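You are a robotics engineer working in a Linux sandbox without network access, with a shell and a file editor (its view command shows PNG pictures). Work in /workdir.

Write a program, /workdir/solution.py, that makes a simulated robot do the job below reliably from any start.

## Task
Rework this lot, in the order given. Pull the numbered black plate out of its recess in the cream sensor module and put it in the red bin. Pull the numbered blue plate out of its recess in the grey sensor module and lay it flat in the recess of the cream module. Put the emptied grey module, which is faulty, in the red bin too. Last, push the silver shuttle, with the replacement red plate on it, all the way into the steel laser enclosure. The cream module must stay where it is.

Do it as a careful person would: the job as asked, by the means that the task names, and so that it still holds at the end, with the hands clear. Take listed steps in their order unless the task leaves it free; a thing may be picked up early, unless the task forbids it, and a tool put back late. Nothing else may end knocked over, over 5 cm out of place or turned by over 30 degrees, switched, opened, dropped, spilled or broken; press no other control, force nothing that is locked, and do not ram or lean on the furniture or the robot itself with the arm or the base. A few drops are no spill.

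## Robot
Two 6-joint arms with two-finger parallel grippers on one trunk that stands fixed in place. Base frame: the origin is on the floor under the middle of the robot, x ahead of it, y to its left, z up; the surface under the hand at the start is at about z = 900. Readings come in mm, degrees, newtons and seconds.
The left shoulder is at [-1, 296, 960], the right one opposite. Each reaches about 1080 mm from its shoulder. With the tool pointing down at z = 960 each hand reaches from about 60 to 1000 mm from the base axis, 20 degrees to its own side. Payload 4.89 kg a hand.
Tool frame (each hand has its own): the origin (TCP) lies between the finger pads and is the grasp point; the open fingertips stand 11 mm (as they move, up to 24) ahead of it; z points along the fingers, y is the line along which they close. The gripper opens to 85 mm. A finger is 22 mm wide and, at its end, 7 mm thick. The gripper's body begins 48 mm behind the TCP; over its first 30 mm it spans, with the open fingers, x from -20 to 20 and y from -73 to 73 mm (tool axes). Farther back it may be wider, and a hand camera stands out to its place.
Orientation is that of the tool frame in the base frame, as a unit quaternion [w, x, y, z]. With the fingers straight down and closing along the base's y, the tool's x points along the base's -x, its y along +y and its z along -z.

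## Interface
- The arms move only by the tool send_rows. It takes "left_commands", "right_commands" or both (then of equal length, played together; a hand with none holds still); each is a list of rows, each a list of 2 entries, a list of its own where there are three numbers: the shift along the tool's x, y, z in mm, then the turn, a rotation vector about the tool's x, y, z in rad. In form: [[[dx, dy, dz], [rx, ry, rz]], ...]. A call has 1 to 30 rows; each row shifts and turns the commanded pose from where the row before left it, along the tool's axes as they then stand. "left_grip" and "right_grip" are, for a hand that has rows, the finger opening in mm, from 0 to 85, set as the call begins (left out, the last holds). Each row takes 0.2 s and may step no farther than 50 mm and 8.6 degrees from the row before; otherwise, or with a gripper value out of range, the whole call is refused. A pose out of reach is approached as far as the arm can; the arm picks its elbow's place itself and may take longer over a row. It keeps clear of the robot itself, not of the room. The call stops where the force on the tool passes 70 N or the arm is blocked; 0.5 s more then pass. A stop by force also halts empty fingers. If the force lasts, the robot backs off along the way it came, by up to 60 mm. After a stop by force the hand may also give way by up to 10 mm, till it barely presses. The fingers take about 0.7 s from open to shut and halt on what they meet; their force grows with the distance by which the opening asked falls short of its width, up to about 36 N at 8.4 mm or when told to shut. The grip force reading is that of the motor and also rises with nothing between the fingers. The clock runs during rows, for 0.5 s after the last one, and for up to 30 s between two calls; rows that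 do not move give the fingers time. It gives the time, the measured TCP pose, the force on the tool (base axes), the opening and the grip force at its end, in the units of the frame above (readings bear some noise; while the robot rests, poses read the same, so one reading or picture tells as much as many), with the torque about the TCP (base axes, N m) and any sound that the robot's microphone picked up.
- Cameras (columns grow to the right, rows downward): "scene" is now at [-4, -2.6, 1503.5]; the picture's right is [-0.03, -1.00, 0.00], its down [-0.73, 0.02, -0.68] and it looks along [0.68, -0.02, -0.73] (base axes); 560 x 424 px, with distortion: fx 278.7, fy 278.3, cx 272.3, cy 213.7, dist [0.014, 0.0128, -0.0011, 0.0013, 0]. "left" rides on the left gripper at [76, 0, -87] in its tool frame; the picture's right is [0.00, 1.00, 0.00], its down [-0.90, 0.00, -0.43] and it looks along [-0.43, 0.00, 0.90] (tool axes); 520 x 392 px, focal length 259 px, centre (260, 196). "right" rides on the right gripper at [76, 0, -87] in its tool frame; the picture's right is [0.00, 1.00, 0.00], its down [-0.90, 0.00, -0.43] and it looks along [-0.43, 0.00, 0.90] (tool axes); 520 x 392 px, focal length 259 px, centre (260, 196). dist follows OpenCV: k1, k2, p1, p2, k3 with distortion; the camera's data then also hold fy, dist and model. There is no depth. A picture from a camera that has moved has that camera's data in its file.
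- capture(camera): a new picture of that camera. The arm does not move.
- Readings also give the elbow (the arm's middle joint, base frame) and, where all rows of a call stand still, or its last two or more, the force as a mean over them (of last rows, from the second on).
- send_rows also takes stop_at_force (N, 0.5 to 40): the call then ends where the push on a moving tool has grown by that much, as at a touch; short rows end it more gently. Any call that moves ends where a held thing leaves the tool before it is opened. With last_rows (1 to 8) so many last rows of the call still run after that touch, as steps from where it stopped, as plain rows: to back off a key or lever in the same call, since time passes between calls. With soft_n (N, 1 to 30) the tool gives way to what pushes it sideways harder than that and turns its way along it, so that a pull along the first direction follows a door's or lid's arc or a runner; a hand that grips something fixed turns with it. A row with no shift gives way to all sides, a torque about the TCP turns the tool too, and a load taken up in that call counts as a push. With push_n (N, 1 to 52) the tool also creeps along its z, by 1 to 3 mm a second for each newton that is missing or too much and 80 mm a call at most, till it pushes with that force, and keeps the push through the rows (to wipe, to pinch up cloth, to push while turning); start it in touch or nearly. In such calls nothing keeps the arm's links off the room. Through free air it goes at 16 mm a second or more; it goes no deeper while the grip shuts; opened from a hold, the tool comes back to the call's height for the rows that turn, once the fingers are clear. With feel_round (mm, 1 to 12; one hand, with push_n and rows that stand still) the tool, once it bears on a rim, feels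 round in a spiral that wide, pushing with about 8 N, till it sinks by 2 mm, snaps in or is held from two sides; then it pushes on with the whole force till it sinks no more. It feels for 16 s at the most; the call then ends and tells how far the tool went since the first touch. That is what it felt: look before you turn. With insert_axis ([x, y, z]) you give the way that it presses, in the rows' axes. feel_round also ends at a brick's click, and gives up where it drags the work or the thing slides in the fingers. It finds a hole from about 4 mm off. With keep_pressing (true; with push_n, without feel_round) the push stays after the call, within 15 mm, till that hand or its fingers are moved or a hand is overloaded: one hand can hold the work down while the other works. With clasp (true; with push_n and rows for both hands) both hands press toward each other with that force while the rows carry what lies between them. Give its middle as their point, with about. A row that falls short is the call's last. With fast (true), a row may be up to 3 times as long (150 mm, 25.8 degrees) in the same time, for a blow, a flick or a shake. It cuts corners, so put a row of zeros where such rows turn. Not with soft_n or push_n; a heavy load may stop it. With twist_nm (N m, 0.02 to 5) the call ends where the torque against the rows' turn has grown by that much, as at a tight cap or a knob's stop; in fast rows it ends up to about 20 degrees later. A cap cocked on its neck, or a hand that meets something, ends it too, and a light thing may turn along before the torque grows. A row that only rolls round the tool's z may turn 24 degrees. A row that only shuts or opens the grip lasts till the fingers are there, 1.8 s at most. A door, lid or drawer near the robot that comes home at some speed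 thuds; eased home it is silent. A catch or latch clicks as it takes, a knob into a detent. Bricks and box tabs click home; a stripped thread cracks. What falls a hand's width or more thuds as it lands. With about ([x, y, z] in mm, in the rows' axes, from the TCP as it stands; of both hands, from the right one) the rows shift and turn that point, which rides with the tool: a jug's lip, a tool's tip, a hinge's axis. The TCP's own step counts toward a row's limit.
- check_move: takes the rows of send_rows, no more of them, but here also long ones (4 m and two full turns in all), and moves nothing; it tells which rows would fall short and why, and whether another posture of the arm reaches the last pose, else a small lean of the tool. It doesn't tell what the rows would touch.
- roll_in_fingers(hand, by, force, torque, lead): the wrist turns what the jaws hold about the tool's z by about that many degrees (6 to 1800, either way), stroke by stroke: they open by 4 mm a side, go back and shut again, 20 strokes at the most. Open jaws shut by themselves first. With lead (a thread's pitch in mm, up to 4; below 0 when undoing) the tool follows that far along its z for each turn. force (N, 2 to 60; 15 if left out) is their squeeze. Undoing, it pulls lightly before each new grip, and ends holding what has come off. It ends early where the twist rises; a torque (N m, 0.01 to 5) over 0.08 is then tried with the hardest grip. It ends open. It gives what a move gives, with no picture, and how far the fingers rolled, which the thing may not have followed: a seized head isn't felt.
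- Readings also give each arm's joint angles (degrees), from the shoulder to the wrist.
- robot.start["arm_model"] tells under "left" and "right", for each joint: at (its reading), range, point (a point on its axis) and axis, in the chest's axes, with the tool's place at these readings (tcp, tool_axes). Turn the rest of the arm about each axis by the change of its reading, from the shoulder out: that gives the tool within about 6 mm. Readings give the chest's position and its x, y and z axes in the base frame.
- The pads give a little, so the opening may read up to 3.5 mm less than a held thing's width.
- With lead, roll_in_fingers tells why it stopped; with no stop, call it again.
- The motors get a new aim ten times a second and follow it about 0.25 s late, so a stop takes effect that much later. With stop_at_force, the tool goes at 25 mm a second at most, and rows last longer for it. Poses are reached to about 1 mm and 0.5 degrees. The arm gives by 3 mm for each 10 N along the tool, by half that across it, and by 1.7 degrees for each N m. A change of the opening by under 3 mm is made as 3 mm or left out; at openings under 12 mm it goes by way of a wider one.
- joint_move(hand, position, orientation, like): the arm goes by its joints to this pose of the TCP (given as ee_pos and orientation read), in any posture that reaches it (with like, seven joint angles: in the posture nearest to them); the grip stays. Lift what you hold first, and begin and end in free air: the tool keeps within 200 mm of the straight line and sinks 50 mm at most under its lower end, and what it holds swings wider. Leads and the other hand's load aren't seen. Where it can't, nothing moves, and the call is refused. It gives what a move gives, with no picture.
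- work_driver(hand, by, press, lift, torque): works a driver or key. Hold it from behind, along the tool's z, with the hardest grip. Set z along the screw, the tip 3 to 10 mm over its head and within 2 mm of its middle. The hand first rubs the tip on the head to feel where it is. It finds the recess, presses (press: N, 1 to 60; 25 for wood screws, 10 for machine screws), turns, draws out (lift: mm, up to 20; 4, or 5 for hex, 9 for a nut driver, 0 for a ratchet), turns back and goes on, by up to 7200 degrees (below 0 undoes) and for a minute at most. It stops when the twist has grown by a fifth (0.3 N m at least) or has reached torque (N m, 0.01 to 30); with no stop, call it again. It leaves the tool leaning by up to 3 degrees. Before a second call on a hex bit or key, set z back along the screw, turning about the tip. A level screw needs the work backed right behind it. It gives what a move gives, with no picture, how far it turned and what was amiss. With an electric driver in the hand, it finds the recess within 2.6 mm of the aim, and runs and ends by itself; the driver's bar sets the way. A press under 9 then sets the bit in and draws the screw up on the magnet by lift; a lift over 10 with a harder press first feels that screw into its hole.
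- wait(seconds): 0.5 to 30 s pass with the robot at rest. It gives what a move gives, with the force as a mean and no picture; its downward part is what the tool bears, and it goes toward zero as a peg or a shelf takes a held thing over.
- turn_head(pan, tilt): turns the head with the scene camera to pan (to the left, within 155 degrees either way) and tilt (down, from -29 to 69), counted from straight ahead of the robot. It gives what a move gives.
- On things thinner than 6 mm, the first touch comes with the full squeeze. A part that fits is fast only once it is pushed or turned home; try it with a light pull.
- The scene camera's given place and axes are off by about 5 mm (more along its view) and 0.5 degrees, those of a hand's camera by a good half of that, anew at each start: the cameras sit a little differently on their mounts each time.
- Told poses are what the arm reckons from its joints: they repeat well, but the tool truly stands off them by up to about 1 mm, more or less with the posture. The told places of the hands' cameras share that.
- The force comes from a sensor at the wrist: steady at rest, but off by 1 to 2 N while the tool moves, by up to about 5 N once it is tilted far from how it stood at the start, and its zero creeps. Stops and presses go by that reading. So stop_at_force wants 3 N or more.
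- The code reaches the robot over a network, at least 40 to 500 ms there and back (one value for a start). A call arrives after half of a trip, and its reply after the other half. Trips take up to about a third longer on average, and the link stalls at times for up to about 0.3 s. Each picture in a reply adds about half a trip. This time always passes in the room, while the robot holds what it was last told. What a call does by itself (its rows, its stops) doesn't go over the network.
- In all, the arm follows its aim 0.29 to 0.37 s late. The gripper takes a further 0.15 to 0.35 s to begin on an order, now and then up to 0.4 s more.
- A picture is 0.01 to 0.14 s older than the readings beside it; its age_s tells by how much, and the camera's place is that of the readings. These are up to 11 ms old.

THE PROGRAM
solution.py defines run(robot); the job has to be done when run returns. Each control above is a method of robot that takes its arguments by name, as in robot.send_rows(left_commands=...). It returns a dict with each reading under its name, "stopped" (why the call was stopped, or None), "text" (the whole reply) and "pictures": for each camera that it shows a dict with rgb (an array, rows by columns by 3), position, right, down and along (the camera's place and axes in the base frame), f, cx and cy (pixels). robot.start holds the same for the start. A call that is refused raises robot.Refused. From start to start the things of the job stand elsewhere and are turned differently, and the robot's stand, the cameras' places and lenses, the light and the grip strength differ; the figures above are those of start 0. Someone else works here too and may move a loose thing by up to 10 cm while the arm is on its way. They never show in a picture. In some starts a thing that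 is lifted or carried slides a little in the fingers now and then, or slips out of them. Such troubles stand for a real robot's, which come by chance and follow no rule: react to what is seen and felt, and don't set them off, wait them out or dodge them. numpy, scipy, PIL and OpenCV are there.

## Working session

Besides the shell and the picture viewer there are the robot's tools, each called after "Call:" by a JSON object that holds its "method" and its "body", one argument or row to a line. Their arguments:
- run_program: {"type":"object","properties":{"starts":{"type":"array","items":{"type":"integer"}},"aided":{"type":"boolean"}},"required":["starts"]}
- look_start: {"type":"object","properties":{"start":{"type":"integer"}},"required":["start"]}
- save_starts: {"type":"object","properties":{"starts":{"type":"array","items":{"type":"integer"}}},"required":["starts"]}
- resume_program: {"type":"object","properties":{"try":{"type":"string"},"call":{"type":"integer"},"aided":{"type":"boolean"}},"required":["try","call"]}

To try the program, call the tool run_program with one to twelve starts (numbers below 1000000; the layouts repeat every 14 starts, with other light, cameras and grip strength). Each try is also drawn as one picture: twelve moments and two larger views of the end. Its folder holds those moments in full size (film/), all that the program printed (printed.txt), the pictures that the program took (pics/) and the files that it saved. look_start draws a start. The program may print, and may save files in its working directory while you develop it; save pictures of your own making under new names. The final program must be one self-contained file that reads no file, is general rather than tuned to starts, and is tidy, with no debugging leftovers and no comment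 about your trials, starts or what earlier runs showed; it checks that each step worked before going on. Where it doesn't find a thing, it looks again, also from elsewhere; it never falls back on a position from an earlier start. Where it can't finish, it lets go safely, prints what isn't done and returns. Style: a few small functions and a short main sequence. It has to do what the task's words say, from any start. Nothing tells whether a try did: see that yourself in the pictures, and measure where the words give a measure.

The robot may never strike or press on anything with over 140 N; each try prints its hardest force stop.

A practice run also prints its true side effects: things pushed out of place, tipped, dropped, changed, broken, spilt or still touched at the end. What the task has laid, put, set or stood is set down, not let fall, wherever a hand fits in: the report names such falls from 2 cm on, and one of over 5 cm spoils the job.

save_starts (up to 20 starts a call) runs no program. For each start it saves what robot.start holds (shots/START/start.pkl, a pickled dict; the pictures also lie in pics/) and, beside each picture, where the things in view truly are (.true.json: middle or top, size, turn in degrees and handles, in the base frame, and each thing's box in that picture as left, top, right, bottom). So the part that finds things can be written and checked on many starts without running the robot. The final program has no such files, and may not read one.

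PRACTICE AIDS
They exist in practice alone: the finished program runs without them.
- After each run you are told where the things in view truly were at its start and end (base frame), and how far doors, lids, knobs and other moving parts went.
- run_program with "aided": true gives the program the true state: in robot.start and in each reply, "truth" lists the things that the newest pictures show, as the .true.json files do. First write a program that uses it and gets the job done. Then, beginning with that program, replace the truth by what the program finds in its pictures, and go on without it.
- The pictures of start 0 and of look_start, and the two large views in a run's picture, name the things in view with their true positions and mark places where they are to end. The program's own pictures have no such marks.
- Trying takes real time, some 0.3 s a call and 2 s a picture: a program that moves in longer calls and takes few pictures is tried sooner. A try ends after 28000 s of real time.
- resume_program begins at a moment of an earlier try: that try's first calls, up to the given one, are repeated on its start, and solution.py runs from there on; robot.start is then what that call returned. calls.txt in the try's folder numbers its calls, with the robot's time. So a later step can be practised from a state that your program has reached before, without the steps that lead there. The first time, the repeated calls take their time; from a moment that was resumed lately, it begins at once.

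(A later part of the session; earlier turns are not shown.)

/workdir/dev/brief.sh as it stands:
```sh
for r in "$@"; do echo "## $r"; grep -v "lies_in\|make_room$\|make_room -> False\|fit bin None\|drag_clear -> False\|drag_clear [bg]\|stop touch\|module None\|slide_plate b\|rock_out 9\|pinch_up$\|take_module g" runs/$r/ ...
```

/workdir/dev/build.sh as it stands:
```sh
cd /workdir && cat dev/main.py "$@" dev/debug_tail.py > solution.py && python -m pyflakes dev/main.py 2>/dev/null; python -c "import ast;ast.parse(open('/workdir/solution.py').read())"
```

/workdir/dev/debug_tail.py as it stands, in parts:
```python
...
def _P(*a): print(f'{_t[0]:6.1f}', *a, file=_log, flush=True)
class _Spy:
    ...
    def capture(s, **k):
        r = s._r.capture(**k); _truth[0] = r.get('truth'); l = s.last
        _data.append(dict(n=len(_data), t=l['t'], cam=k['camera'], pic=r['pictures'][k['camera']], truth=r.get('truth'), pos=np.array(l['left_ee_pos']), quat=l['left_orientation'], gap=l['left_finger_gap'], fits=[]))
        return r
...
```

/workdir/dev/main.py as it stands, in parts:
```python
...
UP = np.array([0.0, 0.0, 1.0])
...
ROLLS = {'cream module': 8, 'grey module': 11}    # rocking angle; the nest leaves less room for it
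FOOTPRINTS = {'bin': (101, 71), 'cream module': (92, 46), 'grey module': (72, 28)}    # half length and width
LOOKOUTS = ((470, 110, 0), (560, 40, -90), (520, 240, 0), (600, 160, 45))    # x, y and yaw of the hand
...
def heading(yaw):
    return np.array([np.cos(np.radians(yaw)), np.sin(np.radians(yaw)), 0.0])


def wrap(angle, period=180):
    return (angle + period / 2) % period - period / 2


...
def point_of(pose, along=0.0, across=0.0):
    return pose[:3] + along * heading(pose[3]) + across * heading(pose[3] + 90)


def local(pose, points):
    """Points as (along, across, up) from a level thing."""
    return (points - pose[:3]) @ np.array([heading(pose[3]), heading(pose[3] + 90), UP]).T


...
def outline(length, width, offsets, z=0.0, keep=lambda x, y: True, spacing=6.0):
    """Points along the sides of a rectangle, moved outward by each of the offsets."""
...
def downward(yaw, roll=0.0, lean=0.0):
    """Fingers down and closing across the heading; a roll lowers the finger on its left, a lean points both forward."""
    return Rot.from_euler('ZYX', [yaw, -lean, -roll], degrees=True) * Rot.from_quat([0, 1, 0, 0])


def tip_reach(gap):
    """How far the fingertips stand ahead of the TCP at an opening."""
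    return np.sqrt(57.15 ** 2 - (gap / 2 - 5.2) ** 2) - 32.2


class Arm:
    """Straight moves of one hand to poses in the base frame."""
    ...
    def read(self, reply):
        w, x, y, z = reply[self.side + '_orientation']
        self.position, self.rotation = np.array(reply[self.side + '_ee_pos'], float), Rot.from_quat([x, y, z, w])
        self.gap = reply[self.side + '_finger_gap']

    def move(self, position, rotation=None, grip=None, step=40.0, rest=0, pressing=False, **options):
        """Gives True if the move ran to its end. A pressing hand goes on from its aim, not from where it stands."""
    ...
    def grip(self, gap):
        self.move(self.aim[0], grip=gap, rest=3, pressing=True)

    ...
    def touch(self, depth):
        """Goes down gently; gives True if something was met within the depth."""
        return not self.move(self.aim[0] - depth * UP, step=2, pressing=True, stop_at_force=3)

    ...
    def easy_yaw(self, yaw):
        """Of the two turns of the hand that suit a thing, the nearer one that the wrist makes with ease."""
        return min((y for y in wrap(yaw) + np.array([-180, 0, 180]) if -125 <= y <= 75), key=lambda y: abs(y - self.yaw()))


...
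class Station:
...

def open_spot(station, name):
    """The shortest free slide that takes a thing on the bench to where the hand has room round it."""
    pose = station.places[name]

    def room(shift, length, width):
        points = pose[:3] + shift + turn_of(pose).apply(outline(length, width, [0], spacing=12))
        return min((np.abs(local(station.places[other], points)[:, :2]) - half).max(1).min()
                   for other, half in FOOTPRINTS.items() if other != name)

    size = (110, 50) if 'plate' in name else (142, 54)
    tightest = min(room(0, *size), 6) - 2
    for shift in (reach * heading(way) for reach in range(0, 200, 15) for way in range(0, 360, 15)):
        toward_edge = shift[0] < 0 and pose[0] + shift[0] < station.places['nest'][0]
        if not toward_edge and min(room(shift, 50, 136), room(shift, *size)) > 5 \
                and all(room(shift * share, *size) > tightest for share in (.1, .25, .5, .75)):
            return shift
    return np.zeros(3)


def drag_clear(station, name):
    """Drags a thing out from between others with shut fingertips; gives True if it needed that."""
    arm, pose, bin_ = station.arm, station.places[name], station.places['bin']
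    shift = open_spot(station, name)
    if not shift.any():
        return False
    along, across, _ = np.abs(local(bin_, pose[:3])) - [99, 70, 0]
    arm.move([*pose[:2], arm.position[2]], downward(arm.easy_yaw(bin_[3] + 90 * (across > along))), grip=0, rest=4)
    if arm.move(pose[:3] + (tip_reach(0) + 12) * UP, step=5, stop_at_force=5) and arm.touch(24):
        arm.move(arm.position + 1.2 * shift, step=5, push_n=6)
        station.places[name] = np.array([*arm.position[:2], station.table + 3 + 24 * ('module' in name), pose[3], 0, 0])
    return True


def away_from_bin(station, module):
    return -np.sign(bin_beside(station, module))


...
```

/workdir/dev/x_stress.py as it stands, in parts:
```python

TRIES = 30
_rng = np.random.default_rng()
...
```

```bash
cd /workdir; for s in 101 105 111; do grep -A22 -m1 "DROPPED" runs/019_start$s/log.txt | grep -v "lies_in\|fit bin None\|module None" | cut -c1-140; echo ...; tail -9 runs/019_start$s/log.txt | head -5 | cut -c1-140; grep -c "pinch_up RAISED" runs/019_start$s/log.txt; grep -c "pinch_up -> True" runs/019_start$s/log.txt; echo; done
```

```text
  71.9 === DROPPED black plate [503.4 225.9 966.1] 0.22
  71.9 put_in_bin RAISED Slipped()
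  73.2   #8 fit black plate [ 501.7  217.8  900.4 -100.1   -0.5   -1.6] score 0.60 0.60 0.60 0.02 err [-1.3 -0.2 -2.1] yaw -0.1 tilt 0
  73.2 drag_clear black plate
  87.0     stop touch  [501.4 217.4 926.1] gap 0.0 F [0.1, -0.3, 0.6]
  90.1 drag_clear -> True
  96.5   #9 fit black plate [502.1 218.1 901.8  79.9   0.5   0.3] score 0.66 0.66 0.09 0.01 err [-1.9  0.1 -0.7] yaw -0.1 tilt 0
  98.6   #10 fit black plate [502.3 217.8 900.2  79.8   0.8  -0.3] score 0.61 0.61 0.61 0.04 err [-1.7 -0.2 -2.3] yaw -0.2 tilt 0
  98.6 drag_clear black plate
 111.8     stop touch  [502.2 217.5 926.1] gap 0.0 F [0.2, -0.8, -0.6]
 114.9 drag_clear -> True
 121.2   #11 fit black plate [502.9 217.9 899.8  79.9   0.7   2.5] score 0.61 0.61 0.08 0.01 err [-2.1 -0.1 -2.7] yaw -0.1 tilt 0
 123.8   #12 fit black plate [503.7 218.0 900.5  79.7   0.2   2.1] score 0.61 0.61 0.61 0.04 err [-1.3  0.0 -2.0] yaw -0.3 tilt 0
...
 788.0 drag_clear black plate
 802.3     stop touch  [529.0 217.3 926.0] gap 0.0 F [-0.2, -1.0, -0.2]
 804.7 drag_clear -> True
 811.1   #65 fit black plate [530.4 218.0 901.1  79.0   0.1   0.1] score 0.65 0.65 0.65 0.31 err [-1.6 -0.0 -1.4] yaw -0.0 tilt 0
 813.5   #66 fit black plate [530.8 217.9 900.1  79.0   0.7   1.9] score 0.60 0.60 0.60 0.04 err [-1.2 -0.1 -2.4] yaw -0.0 tilt 0
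0
0

  68.6 === DROPPED black plate [536.1 294.7 969.2] 0.27
  68.6 put_in_bin RAISED Slipped()
  69.7   #9 fit black plate [544.3 304.3 910.0  94.5  -1.0  17.9] score 0.66 0.32 0.14 0.12 err [-0.7 -1.7 -0.5] yaw -0.5 tilt 16
  71.8   #10 fit black plate [544.2 304.4 910.0  94.5  -0.6  17.9] score 0.58 0.58 0.57 0.16 err [-0.8 -1.6 -0.5] yaw -0.5 tilt 16
  71.8 drag_clear black plate
  84.1     stop touch  [543.5 304.0 926.7] gap 0.0 F [0.3, -0.4, 1.5]
  92.2 drag_clear -> True
  96.8   #11 fit black plate [549.2 307.2 905.8  91.3  -1.1  -1.5] score 0.42 0.36 0.11 0.01 err [-0.8  0.2  3.3] yaw -0.7 tilt 0
  99.1   #12 fit black plate [548.6 306.0 901.8  91.5   0.4  -0.4] score 0.58 0.58 0.58 0.12 err [-1.4 -1.0 -0.7] yaw -0.5 tilt 0
  99.1 drag_clear black plate
 110.9     stop touch  [549.0 306.1 927.0] gap 0.0 F [0.0, 0.1, 1.3]
 119.0 drag_clear -> True
 123.8   #13 fit black plate None score 0.31 0.12 0.11 0.02 
...
 818.2 drag_clear black plate
 830.9     stop touch  [558.8 336.6 927.0] gap 0.0 F [0.4, -0.7, 0.5]
 836.0 drag_clear -> True
 841.1   #68 fit black plate [559.5 336.8 900.8  92.3  -0.2  -1.1] score 0.45 0.45 0.03 0.02 err [-0.5 -2.2 -1.7] yaw 0.3 tilt 0
 843.6   #69 fit black plate [559.4 337.7 901.0  92.5   0.3   0.0] score 0.60 0.60 0.60 0.25 err [-0.6 -1.3 -1.5] yaw 0.5 tilt 0
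0
0

  89.5 === DROPPED black plate [530.2 250.1 969.1] 0.29
  89.5 put_in_bin RAISED Slipped()
  91.3   #12 fit black plate [532.2 243.9 913.1  89.2  -1.7  22.0] score 0.47 0.42 0.40 0.06 err [ 1.2 -0.1  1.6] yaw -0.8 tilt 21
  91.3   #12 fit bin [667.6 242.6 982.0 160.5   0.0   0.0] score 0.44 0.41 err [-3.4 -4.4 -8.0] yaw -0.5 tilt 0
  91.3 drag_clear black plate
 102.5     stop touch  [532.6 243.6 939.5] gap 0.0 F [0.6, -0.3, 1.4]
 111.2 drag_clear -> True
 116.0   #13 fit black plate None score 0.12 0.11 0.06 0.02 
 121.4   #15 fit black plate [534.0 168.4 910.0  94.0  -7.4   4.0] score 0.54 0.54 0.54 0.10 err [ 1.0 -0.6 -1.5] yaw -1.0 tilt 8
 121.4 drag_clear black plate
 132.3     stop touch  [534.3 169.1 936.2] gap 0.0 F [0.2, -0.1, 1.2]
 135.2 drag_clear -> True
 138.8   #16 fit black plate [535.1 168.0 911.9  93.5  -8.9   6.7] score 0.62 0.61 0.04 0.03 err [1.1 0.0 0.4] yaw -0.5 tilt 8
 141.0   #17 fit black plate [534.5 167.6 910.4  93.8  -8.1   4.5] score 0.56 0.56 0.55 0.11 err [ 0.5 -0.4 -1.1] yaw -0.2 tilt 8
...
 612.0     stop touch  [543.9 249.3 936.6] gap 0.0 F [-0.4, 0.1, 0.4]
 621.4     stop stopped in row 10 (left hand): the force on the tool passed its limit   [545.1 425.3 934.6] gap 0.0 F [-5.3, -7.7, 13.7]
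 621.4 drag_clear -> True
 626.3   #68 fit black plate [545.3 362.7 904.8  86.0   5.6   2.1] score 0.53 0.46 0.18 0.15 err [ 0.3 -0.3 -1.7] yaw -1.0 tilt 6
 628.5   #69 fit black plate [546.0 363.7 905.8  86.3   4.9  -1.0] score 0.55 0.55 0.55 0.10 err [ 1.0  0.7 -0.7] yaw -0.7 tilt 6
0
1
```

```bash
cd /workdir; awk '$2>71.5 && $2<74' runs/019_start101/calls.txt; cat > dev/x_drag.py <<'E'

def run(robot):
    arm = Arm(robot, 'left'); out = []
    def plate():
        T = robot.capture(camera='left')['truth']
        t = min([t for t in T if t['name'] == 'marked plate'], key=lambda t: np.linalg.norm(arm.position - t['centre']))
        return np.array([*t['centre'][:2], 902.5, wrap(t['yaw']) if wrap(t['yaw']) < 0 else wrap(t['yaw']) - 180, 0, 0], float)
    def up(): arm.move([*arm.position[:2], 965], step=20, rest=1)
    def trial(tag, p, tip_xy, yaw, roll, gap, shift, z, press):
        rot = downward(yaw, roll)
        tipoff = rot.apply([0, 0, tip_reach(gap)])
        arm.move(np.array([*tip_xy[:2], 945]) - tipoff, rot, grip=gap, rest=3)
        arm.move(np.array([*tip_xy[:2], z + 8 + gap / 2 * abs(np.sin(np.radians(roll)))]) - tipoff, rot, step=20, rest=1)
        arm.touch(14)
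        arm.move(arm.aim[0] - press * UP, pressing=True)
        arm.move(arm.aim[0] + shift, step=4, pressing=True, rest=1)
        F = robot.last['left_ft_force']
        up(); q = plate(); out.append(f'{tag}: F {F} moved {q[:2] - p[:2]} of {shift[:2]} turned {wrap(q[3] - p[3]):.0f}'); return q
    p = plate(); X = np.array([20., 0, 0]); Y = np.array([0, -20., 0])
    p = trial('top 1', p, p, -90, 0, 0, Y, 903, 0.3)
    p = trial('top 6', p, p, -90, 0, 0, Y, 903, 6)
    p = trial('side x-face', p, point_of(p, -55 - 18), p[3], 0, 0, 30 * heading(p[3]), 900, 0)
    p = trial('side x-face lifted', p, point_of(p, -55 - 18), p[3], 0, 0, 30 * heading(p[3]), 900, -1.2)
    p = trial('side y-face', p, point_of(p, -55 - 14), p[3] + 90, 0, 0, 30 * heading(p[3]), 900, 0)
    p = trial('side y-face lifted', p, point_of(p, -55 - 14), p[3] + 90, 0, 0, 30 * heading(p[3]), 900, -1.2)
    p = trial('pad edge', p, point_of(p, 0, -15), p[3], 15, 30, Y, 903, 1)
    p = trial('pad edge x', p, point_of(p, 0, -15), p[3], 15, 30, X, 903, 1)
    p = trial('pad edge -x', p, point_of(p, 0, -15), p[3], 15, 30, -X, 903, 1)
    print('\n'.join(out))
E
sh dev/build.sh dev/x_drag.py
```

```text
38 71.9 s send_rows
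39 73.2 s send_rows
40 73.4 s capture
```

Call:
{"method": "resume_program", "body": {
  "try": "019_start101",
  "call": 39,
  "aided": true
}}

```text
start 101: the program ran to its end; ended at 174 s after 64 calls; force stops 0; side effects: none; picture: runs/020_start101/film.png
truly, at the start (base frame, mm): marked plate middle [425.0, 251.0, 923.0], turned -90.0 degrees; reject bin middle [785.0, 136.0, 945.0], turned 19.0 degrees; marked plate middle [590.0, 30.0, 925.0], turned -90.0 degrees; recess of the cream module top [425.0, 251.0, 922.0], turned -90.0 degrees; sensor module middle [590.0, 30.0, 913.0], turned -90.0 degrees; marking shuttle middle [611.0, -234.0, 948.0], slid to 150.0 (shut 0.0, open 150.0); sensor module middle [425.0, 251.0, 911.0], turned -90.0 degrees; laser shutter middle [614.0, -331.0, 1098.0], slid to 99.2 (shut 0.0, open 100.0)
truly, at the end (base frame, mm): marked plate middle [495.0, 164.0, 901.0], turned -101.0 degrees; reject bin middle [785.0, 136.0, 945.0], turned 19.0 degrees; marked plate middle [590.0, 30.0, 925.0], turned -90.0 degrees; recess of the cream module top [424.0, 251.0, 922.0], turned -90.0 degrees; sensor module middle [590.0, 30.0, 913.0], turned -90.0 degrees; marking shuttle middle [611.0, -234.0, 948.0], slid to 150.0 (shut 0.0, open 150.0); sensor module middle [424.0, 251.0, 911.0], turned -90.0 degrees; right lid screw of the cream module middle [424.0, 187.0, 928.0], turned to 0.0 degrees (shut 0.0, open 1800.0); blue slotted tray middle [597.0, 567.0, 930.0], turned -90.0 degrees; laser shutter middle [614.0, -331.0, 1098.0], slid to 99.2 (shut 0.0, open 100.0)
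truly, parts that move: marking shuttle slides from 0 (shut) to 150 (open) mm: 150 at the start, 150 to 150 on the way, 150 at the end; laser shutter slides from 0 (shut) to 100 (open) mm: 99.2 at the start, 99.2 to 99.2 on the way, 99.2 at the end; right lid screw of the cream module turns from 0 (shut) to 1800 (open) degrees: 0 at the start, 0 to 0 on the way, 0 at the end; left lid screw of the cream module turns from 0 (shut) to 1800 (open) degrees: 0 at the start, 0 to 0 on the way, 0 at the end; left lid screw of the grey module turns from 0 (shut) to 1800 (open) degrees: 0 at the start, 0 to 0 on the way, 0 at the end
top 1: F [-0.1, 1.0, -0.7] moved [0.0 0.0] of [  0.0 -20.0] turned 0
top 6: F [0.7, 6.1, 12.7] moved [ 0.0 -1.0] of [  0.0 -20.0] turned 0
side x-face: F [0.9, 0.8, -1.0] moved [ -4.0 -22.0] of [ -5.2 -29.5] turned 0
side x-face lifted: F [1.1, -0.3, -0.7] moved [ -3.0 -22.0] of [ -5.2 -29.5] turned 0
side y-face: F [9.2, 21.9, -0.5] moved [ -2.0 -14.0] of [ -5.2 -29.5] turned -1
side y-face lifted: F [0.3, 2.1, 3.2] moved [0.0 5.0] of [ -5.7 -29.4] turned 0
pad edge: F [-0.5, 0.8, 2.5] moved [0.0 0.0] of [  0.0 -20.0] turned 0
pad edge x: F [-1.4, -0.6, 1.8] moved [1.0 0.0] of [20.0  0.0] turned 0
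pad edge -x: F [4.7, -0.2, 1.7] moved [0.0 0.0] of [-20.0  -0.0] turned 0
```

```bash
cd /workdir; python - <<'E'
s=open('dev/main.py').read()
def rep(a,b,n=1):
    global s
    assert s.count(a)==n,(s.count(a),a)
    s=s.replace(a,b)
a=s.index("def open_spot("); b=s.index("def away_from_bin(")
s=s[:a]+'''def room(station, name, middle, yaw, length, width):
    """The gap between a rectangle on the bench and the nearest of the other things."""
    points = middle + Rot.from_euler('Z', yaw, degrees=True).apply(outline(length, width, [0], spacing=8))
    return min((np.abs(local(station.places[other], points)[:, :2]) - half).max(1).min()
               for other, half in FOOTPRINTS.items() if other != name)


def way_out(station, name):
    """Start, heading and length of the shortest push that gives the hand room round a thing; None if there is no need or way."""
    middle, yaw = station.places[name][:3], station.places[name][3]
    size = (110, 50) if 'plate' in name else (142, 54)
    known = np.array([station.places[other][:2] for other in (name, *FOOTPRINTS)])
    tightest = min(room(station, name, middle, yaw, *size), 6) - 10
    for reach, turn, aside in itertools.product(range(0, 240, 15), (0, 180, 90, 270), (0, -10, 10)):
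        way = heading(yaw + turn)
        start = middle - (size[turn % 180 // 90] / 2 + 19) * way + aside * heading(yaw + turn + 90)
        end = middle + reach * way
        if room(station, name, end, yaw, 50, 136) > 4 and np.all(np.abs(np.clip(end[:2], known.min(0), known.max(0)) - end[:2]) < 25) \\
                and all(room(station, name, start + gone * way, yaw + turn, 36, 20) > 0
                        and room(station, name, middle + gone * way, yaw, *size) > tightest for gone in range(0, reach, 15)):
            return (start, yaw + turn, reach + 15) if reach else None


def push_clear(station, name):
    """Pushes a thing out from between others with the shut fingertips; gives True if it did."""
    arm, push = station.arm, way_out(station, name)
    if push is None:
        return False
    start, toward, reach = push
    yaw = arm.easy_yaw(toward)
    rotation = downward(yaw, roll=-15 * np.sign((station.places['bin'][:3] - start) @ heading(yaw + 90)))
    start = np.array([*start[:2], station.table + 8]) - rotation.apply([0, 0, tip_reach(0)])
    arm.move([*start[:2], arm.position[2]], rotation, grip=0, rest=4)
    if arm.move(start, step=5, stop_at_force=5) and arm.touch(12):
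        arm.move(arm.aim[0] + 0.7 * UP, pressing=True)
        arm.move(arm.aim[0] + reach * heading(toward), step=5, pressing=True, stop_at_force=10)
        station.places[name][:2] += (arm.position - start)[:2]
    return True


'''+s[b:]
rep("drag_clear(station, name)","push_clear(station, name)",2)
rep("""'grey module': (72, 28)}    # half length and width""","""'grey module': (72, 28), 'red plate': (200, 45)}    # half sizes""")
open('dev/main.py','w').write(s)
E
sed -i 's/drag_clear/push_clear/g' dev/debug_tail.py dev/brief.sh; sed -i 's/^TRIES = 30/TRIES = 14/' dev/x_stress.py; sh dev/build.sh dev/x_stress.py
python - <<'E'
import sys; sys.path.insert(0,'/workdir/dev')
import main as M, numpy as np, time
np.set_printoptions(precision=0,suppress=True)
print(M.downward(0,15).apply([0,0,1]))
class S: pass
for cream,bin_,pl in (((425,251),(785,136,109),(502,218,80)),((475,301),(702,280,77),(544,304,94)),((475,301),(702,280,77),(549,306,92)),((475,251),(670,247,161),(532,244,89)),((475,201),(807,261,178),(671,238,87))):
    s=S(); P=lambda x,y,a:np.array([x,y,910,a,0,0.])
    s.places={'bin':P(*bin_),'cream module':P(*cream,90),'grey module':P(cream[0]+165,cream[1]-221,90),'red plate':P(cream[0]+185,cream[1]-521,90),'black plate':P(*pl)}
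    t=time.time(); print(M.way_out(s,'black plate'),round(time.time()-t,2))
E
```

```text
[ 0. -0. -1.]
(array([515., 291., 910.]), np.float64(260.0), 120) 0.03
None 0.06
None 0.05
(array([533., 318., 910.]), np.float64(269.0), 135) 0.03
(array([675., 312., 910.]), np.float64(267.0), 90) 0.02
```

```bash
cd /workdir; python - <<'E'
s=open('dev/main.py').read()
a=s.index("def room("); b=s.index("def push_clear(")
s=s[:a]+'''def room(station, others, middle, yaw, length, width):
    """The gap between a rectangle on the bench and the nearest of the other things."""
    points = middle + Rot.from_euler('Z', yaw, degrees=True).apply(outline(length, width, [0], spacing=8))
    return min((np.abs(local(station.places[other], points)[:, :2]) - FOOTPRINTS[other]).max(1).min() for other in others)


def way_out(station, name):
    """Start, heading and length of the shortest push that gives the hand room round a thing; None if there is no need or way."""
    middle, yaw, others = station.places[name][:3], station.places[name][3], set(FOOTPRINTS) - {name}
    size = (110, 50) if 'plate' in name else (142, 54)
    known = np.array([station.places[other][:2] for other in (name, *others)])
    tightest = min(room(station, others, middle, yaw, *size), 6) - 10
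    for reach, turn, aside in itertools.product(range(0, 240, 15), (0, 180, 90, 270), (0, -10, 10)):
        way = heading(yaw + turn)
        start = middle - (size[turn % 180 // 90] / 2 + 19) * way + aside * heading(yaw + turn + 90)
        end = middle + reach * way
        among_things = np.all((end[:2] > known.min(0) - 25) & (end[:2] < known.max(0) + 25))
        if among_things and room(station, others, end, yaw, 36, 90) > 0 and room(station, ['bin'], end, yaw, 50, 142) > 0 \\
                and all(room(station, others, start + gone * way, yaw + turn, 36, 20) > 0
                        and room(station, others, middle + gone * way, yaw, *size) > tightest for gone in range(0, reach, 15)):
            return (start, yaw + turn, reach + 15) if reach else None


'''+s[b:]
open('dev/main.py','w').write(s)
E
sh dev/build.sh dev/x_stress.py
python - <<'E'
import sys; sys.path.insert(0,'/workdir/dev')
import main as M, numpy as np, time
np.set_printoptions(precision=0,suppress=True)
class S: pass
for cream,bin_,pl in (((425,251),(785,136,109),(502,218,80)),((475,301),(702,280,77),(544,304,94)),((475,301),(702,280,77),(549,306,92)),((475,251),(670,247,161),(532,244,89)),((475,201),(807,261,178),(671,238,87))):
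    s=S(); P=lambda x,y,a:np.array([x,y,910,a,0,0.])
    s.places={'bin':P(*bin_),'cream module':P(*cream,90),'grey module':P(cream[0]+165,cream[1]-221,90),'red plate':P(cream[0]+185,cream[1]-521,90),'black plate':P(*pl)}
    t=time.time(); print(M.way_out(s,'black plate'),round(time.time()-t,2))
E
```

```text
(array([515., 291., 910.]), np.float64(260.0), 105) 0.03
(array([539., 378., 910.]), np.float64(274.0), 165) 0.03
(array([546., 380., 910.]), np.float64(272.0), 165) 0.04
(array([533., 318., 910.]), np.float64(269.0), 120) 0.02
(array([675., 312., 910.]), np.float64(267.0), 90) 0.02
```

Call:
{"method": "run_program", "body": {
  "starts": [101,105,104],
  "aided": true
}}

```text
start 101: the program ran to its end; ended at 194 s after 94 calls; force stops 0; side effects: marked was dropped, not set down; marked plate was let fall 12 cm into its place; picture: runs/021_start101/film.png
truly, at the start (base frame, mm): marked plate middle [425.0, 251.0, 923.0], turned -90.0 degrees; reject bin middle [785.0, 136.0, 945.0], turned 19.0 degrees; marked plate middle [590.0, 30.0, 925.0], turned -90.0 degrees; recess of the cream module top [425.0, 251.0, 922.0], turned -90.0 degrees; sensor module middle [590.0, 30.0, 913.0], turned -90.0 degrees; marking shuttle middle [611.0, -234.0, 948.0], slid to 150.0 (shut 0.0, open 150.0); sensor module middle [425.0, 251.0, 911.0], turned -90.0 degrees; laser shutter middle [614.0, -331.0, 1098.0], slid to 99.2 (shut 0.0, open 100.0)
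truly, at the end (base frame, mm): marked plate middle [650.0, 183.0, 901.0], turned -115.0 degrees; reject bin middle [786.0, 117.0, 945.0], turned 25.0 degrees; marked plate middle [586.0, 20.0, 925.0], turned -90.0 degrees; recess of the cream module top [424.0, 251.0, 922.0], turned -90.0 degrees; sensor module middle [585.0, 19.0, 913.0], turned -90.0 degrees; marking shuttle middle [611.0, -234.0, 948.0], slid to 150.0 (shut 0.0, open 150.0); sensor module middle [424.0, 251.0, 911.0], turned -90.0 degrees; left lid screw of the grey module middle [585.0, 83.0, 930.0], turned to 0.0 degrees (shut 0.0, open 1800.0); right lid screw of the grey module middle [585.0, -45.0, 930.0], turned to 0.0 degrees (shut 0.0, open 1800.0); laser shutter middle [614.0, -331.0, 1098.0], slid to 99.2 (shut 0.0, open 100.0); electric screwdriver middle [875.0, -19.0, 1102.0], turned -90.0 degrees
truly, parts that move: marking shuttle slides from 0 (shut) to 150 (open) mm: 150 at the start, 150 to 150 on the way, 150 at the end; laser shutter slides from 0 (shut) to 100 (open) mm: 99.2 at the start, 99.2 to 99.2 on the way, 99.2 at the end; right lid screw of the cream module turns from 0 (shut) to 1800 (open) degrees: 0 at the start, 0 to 0 on the way, 0 at the end; left lid screw of the cream module turns from 0 (shut) to 1800 (open) degrees: 0 at the start, 0 to 0 on the way, 0 at the end; right lid screw of the grey module turns from 0 (shut) to 1800 (open) degrees: 0 at the start, 0 to 0 on the way, 0 at the end; left lid screw of the grey module turns from 0 (shut) to 1800 (open) degrees: 0 at the start, 0 to 0 on the way, 0 at the end
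Stopped: the black plate was not found. Not done: black plate into the bin; blue plate into the cream module; grey module into the bin; shuttle into the enclosure.

start 105: the program ran to its end; ended at 320 s after 158 calls; force stops 0; side effects: marked was dropped, not set down; marked plate was let fall 12 cm into its place; picture: runs/021_start105/film.png
truly, at the start (base frame, mm): marked plate middle [475.0, 301.0, 923.0], turned -90.0 degrees; reject bin middle [702.0, 280.0, 945.0], turned 167.0 degrees; marked plate middle [640.0, 80.0, 925.0], turned -90.0 degrees; recess of the cream module top [475.0, 301.0, 922.0], turned -90.0 degrees; sensor module middle [640.0, 80.0, 913.0], turned -90.0 degrees; marking shuttle middle [661.0, -184.0, 948.0], slid to 150.0 (shut 0.0, open 150.0); sensor module middle [475.0, 301.0, 911.0], turned -90.0 degrees; left lid screw of the cream module middle [475.0, 365.0, 928.0], turned to 0.0 degrees (shut 0.0, open 1800.0); right lid screw of the cream module middle [475.0, 237.0, 928.0], turned to 0.0 degrees (shut 0.0, open 1800.0); laser shutter middle [664.0, -281.0, 1098.0], slid to 99.2 (shut 0.0, open 100.0); blue slotted tray middle [647.0, 617.0, 930.0], turned -90.0 degrees; left lid screw of the grey module middle [640.0, 144.0, 930.0], turned to 0.0 degrees (shut 0.0, open 1800.0); black feed box middle [729.0, 637.0, 935.0], turned -90.0 degrees; blank plate middle [660.0, -220.0, 955.0], turned -90.0 degrees; right lid screw of the grey module middle [640.0, 16.0, 930.0], turned to 0.0 degrees (shut 0.0, open 1800.0)
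truly, at the end (base frame, mm): marked plate middle [560.0, 279.0, 901.0], turned -76.0 degrees; reject bin middle [702.0, 280.0, 945.0], turned 167.0 degrees; marked plate middle [640.0, 80.0, 925.0], turned -90.0 degrees; recess of the cream module top [475.0, 301.0, 922.0], turned -90.0 degrees; sensor module middle [640.0, 80.0, 913.0], turned -90.0 degrees; marking shuttle middle [661.0, -184.0, 948.0], slid to 150.0 (shut 0.0, open 150.0); sensor module middle [475.0, 301.0, 911.0], turned -90.0 degrees; right lid screw of the cream module middle [475.0, 237.0, 928.0], turned to 0.0 degrees (shut 0.0, open 1800.0); left lid screw of the grey module middle [640.0, 144.0, 930.0], turned to 0.0 degrees (shut 0.0, open 1800.0); right lid screw of the grey module middle [640.0, 16.0, 930.0], turned to 0.0 degrees (shut 0.0, open 1800.0); laser shutter middle [664.0, -281.0, 1098.0], slid to 99.2 (shut 0.0, open 100.0)
truly, parts that move: marking shuttle slides from 0 (shut) to 150 (open) mm: 150 at the start, 150 to 150 on the way, 150 at the end; left lid screw of the cream module turns from 0 (shut) to 1800 (open) degrees: 0 at the start, 0 to 0 on the way, 0 at the end; right lid screw of the cream module turns from 0 (shut) to 1800 (open) degrees: 0 at the start, 0 to 0 on the way, 0 at the end; laser shutter slides from 0 (shut) to 100 (open) mm: 99.2 at the start, 99.2 to 99.2 on the way, 99.2 at the end; left lid screw of the grey module turns from 0 (shut) to 1800 (open) degrees: 0 at the start, 0 to 0 on the way, 0 at the end; right lid screw of the grey module turns from 0 (shut) to 1800 (open) degrees: 0 at the start, 0 to 0 on the way, 0 at the end
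Stopped: the black plate could not be put in its place. Not done: black plate into the bin; blue plate into the cream module; grey module into the bin; shuttle into the enclosure.

start 104: the program ran to its end; ended at 561 s after 266 calls; force stops 0; side effects: marked was dropped, not set down; picture: runs/021_start104/film.png
truly, at the start (base frame, mm): marked plate middle [475.0, 201.0, 923.0], turned -90.0 degrees; reject bin middle [807.0, 261.0, 945.0], turned 88.0 degrees; marked plate middle [640.0, -20.0, 925.0], turned -90.0 degrees; recess of the cream module top [475.0, 201.0, 922.0], turned -90.0 degrees; sensor module middle [640.0, -20.0, 913.0], turned -90.0 degrees; marking shuttle middle [661.0, -284.0, 948.0], slid to 150.0 (shut 0.0, open 150.0); sensor module middle [475.0, 201.0, 911.0], turned -90.0 degrees; laser shutter middle [664.0, -381.0, 1098.0], slid to 99.2 (shut 0.0, open 100.0)
truly, at the end (base frame, mm): marked plate middle [807.0, 262.0, 905.0], turned -92.0 degrees; reject bin middle [807.0, 261.0, 945.0], turned 88.0 degrees; marked plate middle [544.0, 66.0, 901.0], turned -110.0 degrees; recess of the cream module top [475.0, 201.0, 922.0], turned -91.0 degrees; sensor module middle [640.0, -20.0, 913.0], turned -90.0 degrees; marking shuttle middle [661.0, -284.0, 948.0], slid to 150.0 (shut 0.0, open 150.0); sensor module middle [475.0, 201.0, 911.0], turned -91.0 degrees; right lid screw of the cream module middle [475.0, 137.0, 928.0], turned to 0.0 degrees (shut 0.0, open 1800.0); left lid screw of the grey module middle [640.0, 44.0, 930.0], turned to 0.0 degrees (shut 0.0, open 1800.0); right lid screw of the grey module middle [640.0, -84.0, 930.0], turned to 0.0 degrees (shut 0.0, open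 1800.0)
truly, parts that move: marking shuttle slides from 0 (shut) to 150 (open) mm: 150 at the start, 150 to 150 on the way, 150 at the end; laser shutter slides from 0 (shut) to 100 (open) mm: 99.2 at the start, 99.2 to 99.2 on the way, 99.2 at the end; right lid screw of the cream module turns from 0 (shut) to 1800 (open) degrees: 0 at the start, 0 to 0 on the way, 0 at the end; left lid screw of the cream module turns from 0 (shut) to 1800 (open) degrees: 0 at the start, 0 to 0 on the way, 0 at the end; right lid screw of the grey module turns from 0 (shut) to 1800 (open) degrees: 0 at the start, 0 to 0 on the way, 0 at the end; left lid screw of the grey module turns from 0 (shut) to 1800 (open) degrees: 0 at the start, 0 to 0 on the way, 0 at the end
Stopped: the blue plate could not be put in its place. Not done: blue plate into the cream module; grey module into the bin; shuttle into the enclosure.
```

```bash
cd /workdir; cat > dev/brief.sh <<'E'
for r in "$@"; do echo "## $r"; grep -v "lies_in_bin\|lies_in_recess [b]\|lies_in_recess -> False\|make_room$\|make_room -> False\|fit bin None\|push_clear -> False\|push_clear [bg]\|module None\|slide_plate b\|rock_out 9\|pinch_up$\|take_module g" runs/$r/log.txt | sed -E 's/ score ([0-9.]+)[0-9. ]*/ s \1 /; s/ +/ /g; s/ F \[.*//; s/stopped in row.*left the tool[^[]*/LEFT /' | cut -c1-120; done
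E
sh dev/brief.sh 021_start101 | sed -n '/DROPPED/,$p' | head -50;  sh dev/brief.sh 021_start105 | sed -n '/DROPPED/,$p' | head -40
```

```text
 77.8 === DROPPED black plate [582.7 200.7 972.5] 0.44
 77.8 put_in_bin RAISED Slipped()
 79.7 #9 fit black plate [ 585.2 199.0 901.5 -121.4 0.5 -0.3] s 0.65 err [-1.8 0.0 -1.0] yaw -0.4 tilt 0
 90.5 stop touch [585.8 199.4 918.2] gap 58.5
 94.7 pinch_up -> True
 94.7 put_in_bin black plate
 100.5 === DROPPED black plate [634.3 184.3 976.6] 0.59
 100.5 put_in_bin RAISED Slipped()
 107.2 #10 fit black plate [664.4 206.6 898.0 61.1 -1.2 -2.5] s 0.61 err [-0.6 0.6 -4.5] yaw 0.1 tilt 0
 109.4 #11 fit black plate [663.6 206.3 899.9 61.0 -0.3 0.1] s 0.63 err [-1.4 0.3 -2.6] yaw -0.0 tilt 0
 109.4 #11 fit bin [771.8 123.3 993.1 282.5 0.0 0.0] s 0.37 err [-13.2 -12.7 3.1] yaw -6.5 tilt 0
 120.2 stop touch [693.6 274.0 923.1] gap 0.0
 124.4 stop touch [668.4 228.3 924.7] gap 0.0
 124.4 push_clear -> True
 128.0 #12 fit black plate [639.6 162.7 899.9 61.5 -0.7 -1.6] s 0.57 err [-1.4 -0.3 -2.6] yaw -0.5 tilt 0
 138.9 stop touch [669.0 230.9 923.1] gap 0.0
 142.2 push_clear -> True
 145.8 #13 fit black plate [629.6 142.8 899.5 62.4 -0.6 -1.4] s 0.54 err [-1.4 -0.2 -3.0] yaw -0.6 tilt 0
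 157.0 stop touch [631.0 142.8 918.5] gap 58.1
 160.8 pinch_up -> True
 160.8 put_in_bin black plate
 164.2 stop LEFT [ 615.2 151.7 1043.7] gap 40.2
 164.2 put_in_bin RAISED Slipped()
 166.2 #14 fit black plate None s 0.04 
 172.1 #16 fit black plate None s 0.04 
 179.8 #18 fit black plate None s 0.07 
 186.1 #20 fit black plate None s 0.04 
 190.8 withdraw
 78.6 === DROPPED black plate [516.3 296.2 966.0] 0.19
 78.6 put_in_bin RAISED Slipped()
 79.7 #10 fit black plate [532.3 300.8 913.5 92.2 -2.9 21.2] s 0.62 err [-0.7 -1.2 2.0] yaw 0.2 tilt 19
 81.7 #11 fit black plate [532.4 300.8 912.1 92.1 -2.1 20.7] s 0.56 err [-0.6 -1.2 0.6] yaw 0.1 tilt 19
 91.8 stop touch [533.5 374.5 924.3] gap 0.0
 98.9 push_clear -> True
 102.3 #12 fit black plate [547.7 173.0 901.6 95.4 0.1 4.6] s 0.54 err [-1.3 -1.0 -0.9] yaw 0.4 tilt 0
 104.0 #13 fit black plate [547.5 172.9 900.9 95.3 1.4 0.2] s 0.59 err [-1.5 -1.1 -1.6] yaw 0.3 tilt 0
 114.3 stop touch [533.3 245.9 924.3] gap 0.0
 117.1 push_clear -> True
 120.8 #14 fit black plate [549.6 150.6 901.9 95.3 0.9 3.8] s 0.63 err [-1.4 -1.4 -0.6] yaw 0.3 tilt 0
 130.8 stop touch [550.6 150.0 919.5] gap 58.3
 133.8 stop LEFT [550.1 150.9 933.8] gap 40.3
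 133.8 pinch_up RAISED Slipped()
 137.5 #15 fit black plate [550.0 150.3 900.4 -85.1 -0.6 -1.4] s 0.58 err [-1.0 -1.7 -2.1] yaw -0.1 tilt 0
 148.2 stop touch [550.6 150.8 919.7] gap 58.1
 151.3 stop LEFT [549.6 150.8 932.7] gap 39.6
 151.3 pinch_up RAISED Slipped()
 155.0 #16 fit black plate [546.0 150.4 900.9 -85.3 -1.4 -0.6] s 0.61 err [-1.0 -1.6 -1.6] yaw -0.3 tilt 0
 165.5 stop touch [546.2 149.9 919.5] gap 58.3
 168.9 pinch_up -> True
 168.9 put_in_bin black plate
 175.0 sound ['heard: thud'] [ 574.3 290.4 1045.1] gap 70.8
 175.0 === DROPPED black plate [574.9 290.8 973.8] 0.45
 175.0 put_in_bin RAISED Slipped()
 176.8 #17 fit black plate [573.3 290.5 900.9 -57.7 -0.7 -0.2] s 0.57 err [-0.7 -1.5 -1.6] yaw 0.3 tilt 0
 176.8 #17 fit bin [700.6 278.9 990.2 256.5 0.0 0.0] s 0.52 err [-1.4 -1.1 0.2] yaw -0.5 tilt 0
 187.2 stop touch [573.6 290.6 919.5] gap 58.3
 190.3 stop LEFT [573.2 290.8 934.4] gap 40.3
 190.3 pinch_up RAISED Slipped()
 194.0 #18 fit black plate [570.8 288.6 901.1 -59.3 -0.7 -2.5] s 0.58 err [-0.2 -1.4 -1.4] yaw -0.3 tilt 0
 194.0 #18 fit bin [701.1 279.0 990.0 256.5 0.0 0.0] s 0.53 err [-0.9 -1.0 0.0] yaw -0.5 tilt 0
 204.7 stop touch [571.0 288.7 919.5] gap 58.3
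 208.0 stop LEFT [570.7 288.6 935.4] gap 40.3
 208.0 pinch_up RAISED Slipped()
 211.7 #19 fit black plate [568.2 285.5 901.8 -62.2 0.7 2.7] s 0.61 err [-0.8 -1.5 -0.7] yaw -0.2 tilt 0
 211.7 #19 fit bin [700.4 279.3 990.2 256.6 0.0 0.0] s 0.51 err [-1.6 -0.7 0.2] yaw -0.4 tilt 0
 222.5 stop touch [569.1 285.8 919.4] gap 58.3
 225.6 stop LEFT [567.9 285.5 935.3] gap 40.3
 225.6 pinch_up RAISED Slipped()
```

```bash
cd /workdir; sh dev/brief.sh 021_start104 | sed -n '/DROPPED/,$p' | grep -v "stop touch\|fit bin" | head -90
```

```text
 78.3 === DROPPED black plate [521.0 210.0 964.9] 0.14
 78.3 put_in_bin RAISED Slipped()
 80.0 #10 fit black plate [517.9 209.9 919.5 114.8 -9.9 16.3] s 0.69 err [-0.1 -0.1 -1.0] yaw -0.2 tilt 20
 82.5 #11 fit black plate [518.3 209.7 919.7 114.9 -11.3 17.3] s 0.57 err [ 0.3 -0.3 -0.8] yaw -0.1 tilt 20
 95.6 pinch_up RAISED Slipped()
 99.2 #12 fit black plate [537.0 223.8 910.8 95.6 -0.9 20.4] s 0.60 err [-0.0 -0.2 -0.7] yaw -0.4 tilt 19
 101.4 #13 fit black plate [537.0 224.0 911.8 95.5 -1.5 20.8] s 0.52 err [ 0.0 -0.0 0.3] yaw -0.5 tilt 19
 119.7 push_clear -> True
 123.2 #14 fit black plate [556.6 83.5 903.7 94.9 -1.5 9.3] s 0.63 err [-0.4 0.5 1.2] yaw -0.1 tilt 0
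 137.5 pinch_up -> True
 137.5 put_in_bin black plate
 143.6 sound ['heard: thud'] [ 537.2 212.8 1044.4] gap 70.4
 143.6 === DROPPED black plate [537.3 213.0 966.3] 0.19
 143.6 put_in_bin RAISED Slipped()
 144.7 #15 fit black plate [532.2 215.6 906.3 -94.0 -4.4 -15.7] s 0.53 err [ 0.2 0.6 -5.2] yaw -0.0 tilt 19
 158.9 push_clear -> True
 162.4 #16 fit black plate [536.4 214.3 909.7 -96.0 0.5 -19.2] s 0.45 err [ 0.4 0.3 -0.8] yaw -0.0 tilt 17
 175.8 push_clear -> True
 179.3 #17 fit black plate [539.1 213.3 908.9 -96.0 -0.0 -13.4] s 0.58 err [0.1 0.3 0.4] yaw 0.0 tilt 11
 192.8 push_clear -> True
 196.4 #18 fit black plate [540.0 214.2 908.6 84.8 0.0 13.5] s 0.57 err [-0.0 0.2 0.1] yaw -0.2 tilt 11
 210.4 push_clear -> True
 213.9 #19 fit black plate [541.6 213.9 908.5 87.1 -0.9 14.7] s 0.55 err [-0.4 0.9 -0.0] yaw 0.1 tilt 11
 233.8 push_clear -> True
 237.3 #20 fit black plate [551.6 119.7 902.3 95.7 -1.3 3.4] s 0.64 err [-0.4 0.7 -0.2] yaw -0.3 tilt 0
 239.7 #21 fit black plate [551.4 119.1 901.2 95.7 0.7 0.5] s 0.61 err [-0.6 0.1 -1.3] yaw -0.3 tilt 0
 254.3 push_clear -> True
 258.0 #22 fit black plate [555.7 82.2 901.5 95.9 0.4 4.1] s 0.59 err [-0.3 0.2 -1.0] yaw -0.1 tilt 0
 272.1 stop LEFT [555.4 82.3 932.8] gap 40.0
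 272.1 pinch_up RAISED Slipped()
 275.8 #23 fit black plate [550.5 81.7 900.9 -84.6 -1.0 -0.8] s 0.60 err [-0.5 -0.3 -1.6] yaw -0.6 tilt 0
 290.3 pinch_up -> True
 290.3 put_in_bin black plate
 293.2 stop LEFT [ 557.5 114.9 1045.2] gap 40.4
 293.2 put_in_bin RAISED Slipped()
 295.0 #24 fit black plate [553.1 80.3 901.0 86.8 0.9 1.6] s 0.59 err [-0.9 -0.7 -1.5] yaw -0.2 tilt 0
 297.1 #25 fit black plate [553.4 80.9 901.4 87.0 2.3 0.4] s 0.61 err [-0.6 -0.1 -1.1] yaw -0.0 tilt 0
 311.9 pinch_up -> True
 311.9 put_in_bin black plate
 318.2 sound ['heard: thud'] [ 599.9 224.7 1043.8] gap 70.4
 318.2 === DROPPED black plate [599.9 224.3 971.9] 0.38
 318.2 put_in_bin RAISED Slipped()
 319.9 #26 fit black plate [598.6 224.7 900.8 -91.2 -0.4 -0.6] s 0.60 err [-0.4 -0.3 -1.7] yaw -0.2 tilt 0
 334.1 pinch_up -> True
 334.1 put_in_bin black plate
 338.9 #27 fit black plate [ 805.8 271.3 1027.0 -92.8 -0.2 -0.2] s 0.71 err [-0.2 0.3 0.5] yaw -0.8 tilt 0
 355.4 #28 fit black plate [806.2 262.8 905.0 -92.7 -1.1 -0.2] s 0.52 err [-0.8 0.8 -1.5] yaw -0.7 tilt 0
 359.4 #29 fit blue plate [639.5 -19.7 926.5 90.1 1.3 -0.3] s 0.66 err [-0.5 0.3 0.0] yaw 0.1 tilt 0
 361.6 #30 fit blue plate [639.4 -19.8 926.5 89.9 0.2 0.1] s 0.63 err [-0.6 0.2 0.0] yaw -0.1 tilt 0
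 361.6 #30 fit grey module [639.5 -19.3 928.6 89.8 0.0 0.0] s 0.74 err [-0.5 0.7 2.1] yaw -0.2 tilt 0
 361.6 #30 fit grey module [639.6 -19.3 928.6 89.8 0.0 0.0] s 0.74 err [-0.4 0.7 2.1] yaw -0.2 tilt 0
 367.4 #31 fit blue plate [640.2 -19.8 927.4 89.7 0.2 0.8] s 0.68 err [0.2 0.2 0.9] yaw -0.3 tilt 0
 374.5 #32 fit blue plate [633.3 -19.1 928.0 -90.3 -0.0 -1.0] s 0.55 err [ 0.3 -0.1 1.5] yaw -0.3 tilt 0
 374.5 slide_plate -> True
 387.8 rock_out -> True
 387.8 lay_in_recess blue plate
 393.7 sound ['heard: thud'] [ 529.2 42.2 1045.3] gap 70.4
 393.7 === DROPPED blue plate [528.9 41.3 937.0] 0.33
 393.7 lay_in_recess RAISED Slipped()
 395.4 #33 fit blue plate [543.3 66.8 902.7 70.1 0.5 -1.2] s 0.71 err [-0.7 0.8 0.2] yaw 0.1 tilt 0
 398.0 #34 fit blue plate [543.1 66.6 902.9 70.1 -0.8 -0.4] s 0.55 err [-0.9 0.6 0.4] yaw 0.1 tilt 0
 406.8 pinch_up -> False
 410.5 #35 fit blue plate [543.1 66.8 903.0 70.2 -1.2 0.1] s 0.52 err [-0.9 0.8 0.5] yaw 0.2 tilt 0
 419.4 pinch_up -> False
 423.2 #36 fit blue plate [543.3 66.7 903.4 70.2 0.6 0.6] s 0.51 err [-0.7 0.7 0.9] yaw 0.2 tilt 0
 432.0 pinch_up -> False
 435.1 #37 fit blue plate [543.0 66.6 903.0 70.1 -1.0 0.6] s 0.53 err [-1.0 0.6 0.5] yaw 0.1 tilt 0
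 444.1 pinch_up -> False
 447.2 #38 fit blue plate [543.0 66.7 903.5 70.2 0.1 -0.1] s 0.55 err [-1.0 0.7 1.0] yaw 0.2 tilt 0
 456.0 pinch_up -> False
 459.1 #39 fit blue plate [543.1 66.4 902.8 70.2 -0.6 0.3] s 0.56 err [-0.9 0.4 0.3] yaw 0.2 tilt 0
 468.2 pinch_up -> False
 471.3 #40 fit blue plate [543.1 66.1 902.8 70.1 -1.3 0.4] s 0.53 err [-0.9 0.1 0.3] yaw 0.1 tilt 0
 479.9 pinch_up -> False
 483.6 #41 fit blue plate [543.2 66.4 903.5 70.1 -0.3 -0.8] s 0.54 err [-0.8 0.4 1.0] yaw 0.1 tilt 0
 492.6 pinch_up -> False
 496.3 #42 fit blue plate [543.1 66.5 903.3 70.3 -0.1 -0.5] s 0.52 err [-0.9 0.5 0.8] yaw 0.3 tilt 0
 504.9 pinch_up -> False
 508.0 #43 fit blue plate [543.2 66.6 903.2 70.2 -0.2 1.3] s 0.57 err [-0.8 0.6 0.7] yaw 0.2 tilt 0
 516.9 pinch_up -> False
 520.0 #44 fit blue plate [543.1 66.3 902.7 70.1 -0.9 0.2] s 0.55 err [-0.9 0.3 0.2] yaw 0.1 tilt 0
 528.7 pinch_up -> False
 531.9 #45 fit blue plate [543.3 66.6 903.3 70.1 -0.1 -0.0] s 0.54 err [-0.7 0.6 0.8] yaw 0.1 tilt 0
 540.7 pinch_up -> False
 544.6 #46 fit blue plate [543.3 66.8 902.9 70.1 -0.8 0.0] s 0.52 err [-0.7 0.8 0.4] yaw 0.1 tilt 0
 553.3 pinch_up -> False
 556.5 #47 fit blue plate [543.2 66.3 903.2 70.2 0.1 -0.1] s 0.53 err [-0.8 0.3 0.7] yaw 0.2 tilt 0
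 556.5 #47 fit grey module [594.0 27.6 928.9 -2.6 0.0 0.0] s 0.45 err [-46.0 47.6 2.4] yaw 87.4 tilt 0
 556.5 withdraw
```

```bash
cd /workdir; grep -A4 -m1 "#35 fit blue" runs/021_start104/log.txt | cut -c1-150;grep -A12 -m1 "#35 fit blue" runs/021_start104/log.txt | tail -5 | cut -c1-150; awk '$2>120 && $2<121.5' runs/021_start105/calls.txt; cat > dev/x_pinch.py <<'E'

def run(robot):
    arm = Arm(robot, 'left')
    def plate():
        T = robot.capture(camera='left')['truth']
        return min([t for t in T if t['name'] == 'marked plate'], key=lambda t: np.linalg.norm(arm.position - t['centre']))
    c = np.array([549, 150, 901.]); yaw = -85
    variants = [(0, 0, 40, 5), (0, 0, 0, 5), (0, 4, 40, 5), (0, 4, 0, 5), (0, 0, 40, 1), (8, 0, 40, 5), (25, 0, 40, 5), (45, 0, 40, 5), (0, -1.2, 40, 5), (0, 0, 43, 5)]
    res = {v: '' for v in variants}
    for rep in range(3):
        for v in variants:
            lean, press, gap, step = v
            arm.move([c[0], c[1], 950], downward(yaw), grip=58, rest=1)
            t = plate(); c = np.array(t['centre'], float); yaw = arm.easy_yaw(t['yaw'])
            R = downward(yaw, lean=lean); low = R.apply([-11 * (lean > 0) * -1, 0, tip_reach(58)])
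            arm.move(np.array([c[0], c[1], 908]) - low, R, rest=1); arm.touch(15); z0 = arm.position[2]
            if press: arm.move(arm.aim[0] - press * UP, step=3, pressing=True)
            arm.grip(gap); g1 = arm.gap; z1 = arm.position[2]; F = robot.last['left_ft_force'][2]
            arm.move([*arm.aim[0][:2], z0 + 20], step=step, pressing=True); g2 = arm.gap; info = ''
            if g2 > 47.5:
                t = plate(); info = f"z {t['centre'][2] - arm.position[2]:.1f} tilt {t['tilt']}"
                arm.move(arm.position + [-30, 0, 0], step=25); arm.move(arm.position + [30, 0, 0], rest=10, step=25)
                t = plate(); info += f" -> z {t['centre'][2] - arm.position[2]:.1f} tilt {t['tilt']}"
            ok = arm.gap > 47.5
            res[v] += '+' if ok else 'o' if g2 > 47.5 else '-'
            _P(v, 'z', round(z0, 1), round(z1, 1), 'F', F, 'gaps', g1, g2, arm.gap, info)
            if ok: arm.touch(25)
            arm.grip(58)
    print(res)
E
sh dev/build.sh dev/x_pinch.py
```

```text
 410.5   #35 fit blue plate [543.1  66.8 903.0  70.2  -1.2   0.1] score 0.52 0.52 0.52 0.29 err [-0.9  0.8  0.5] yaw 0.2 tilt 0
 410.5 lies_in_recess blue plate
 410.5   #35 fit cream module None score 0.12 0.10 
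 410.5   #35 fit grey module None score 0.33 0.32 
 410.5 lies_in_recess -> False
 410.5 push_clear -> False
 410.5 pinch_up
 419.4     stop touch  [543.4  66.1 940.5] gap 58.0 F [1.0, -1.4, -0.3]
 419.4 pinch_up -> False
 423.2   #36 fit blue plate [543.3  66.7 903.4  70.2   0.6   0.6] score 0.51 0.51 0.51 0.10 err [-0.7  0.7  0.9] yaw 0.2 tilt 0
66 120.8 s send_rows
67 120.8 s capture
```

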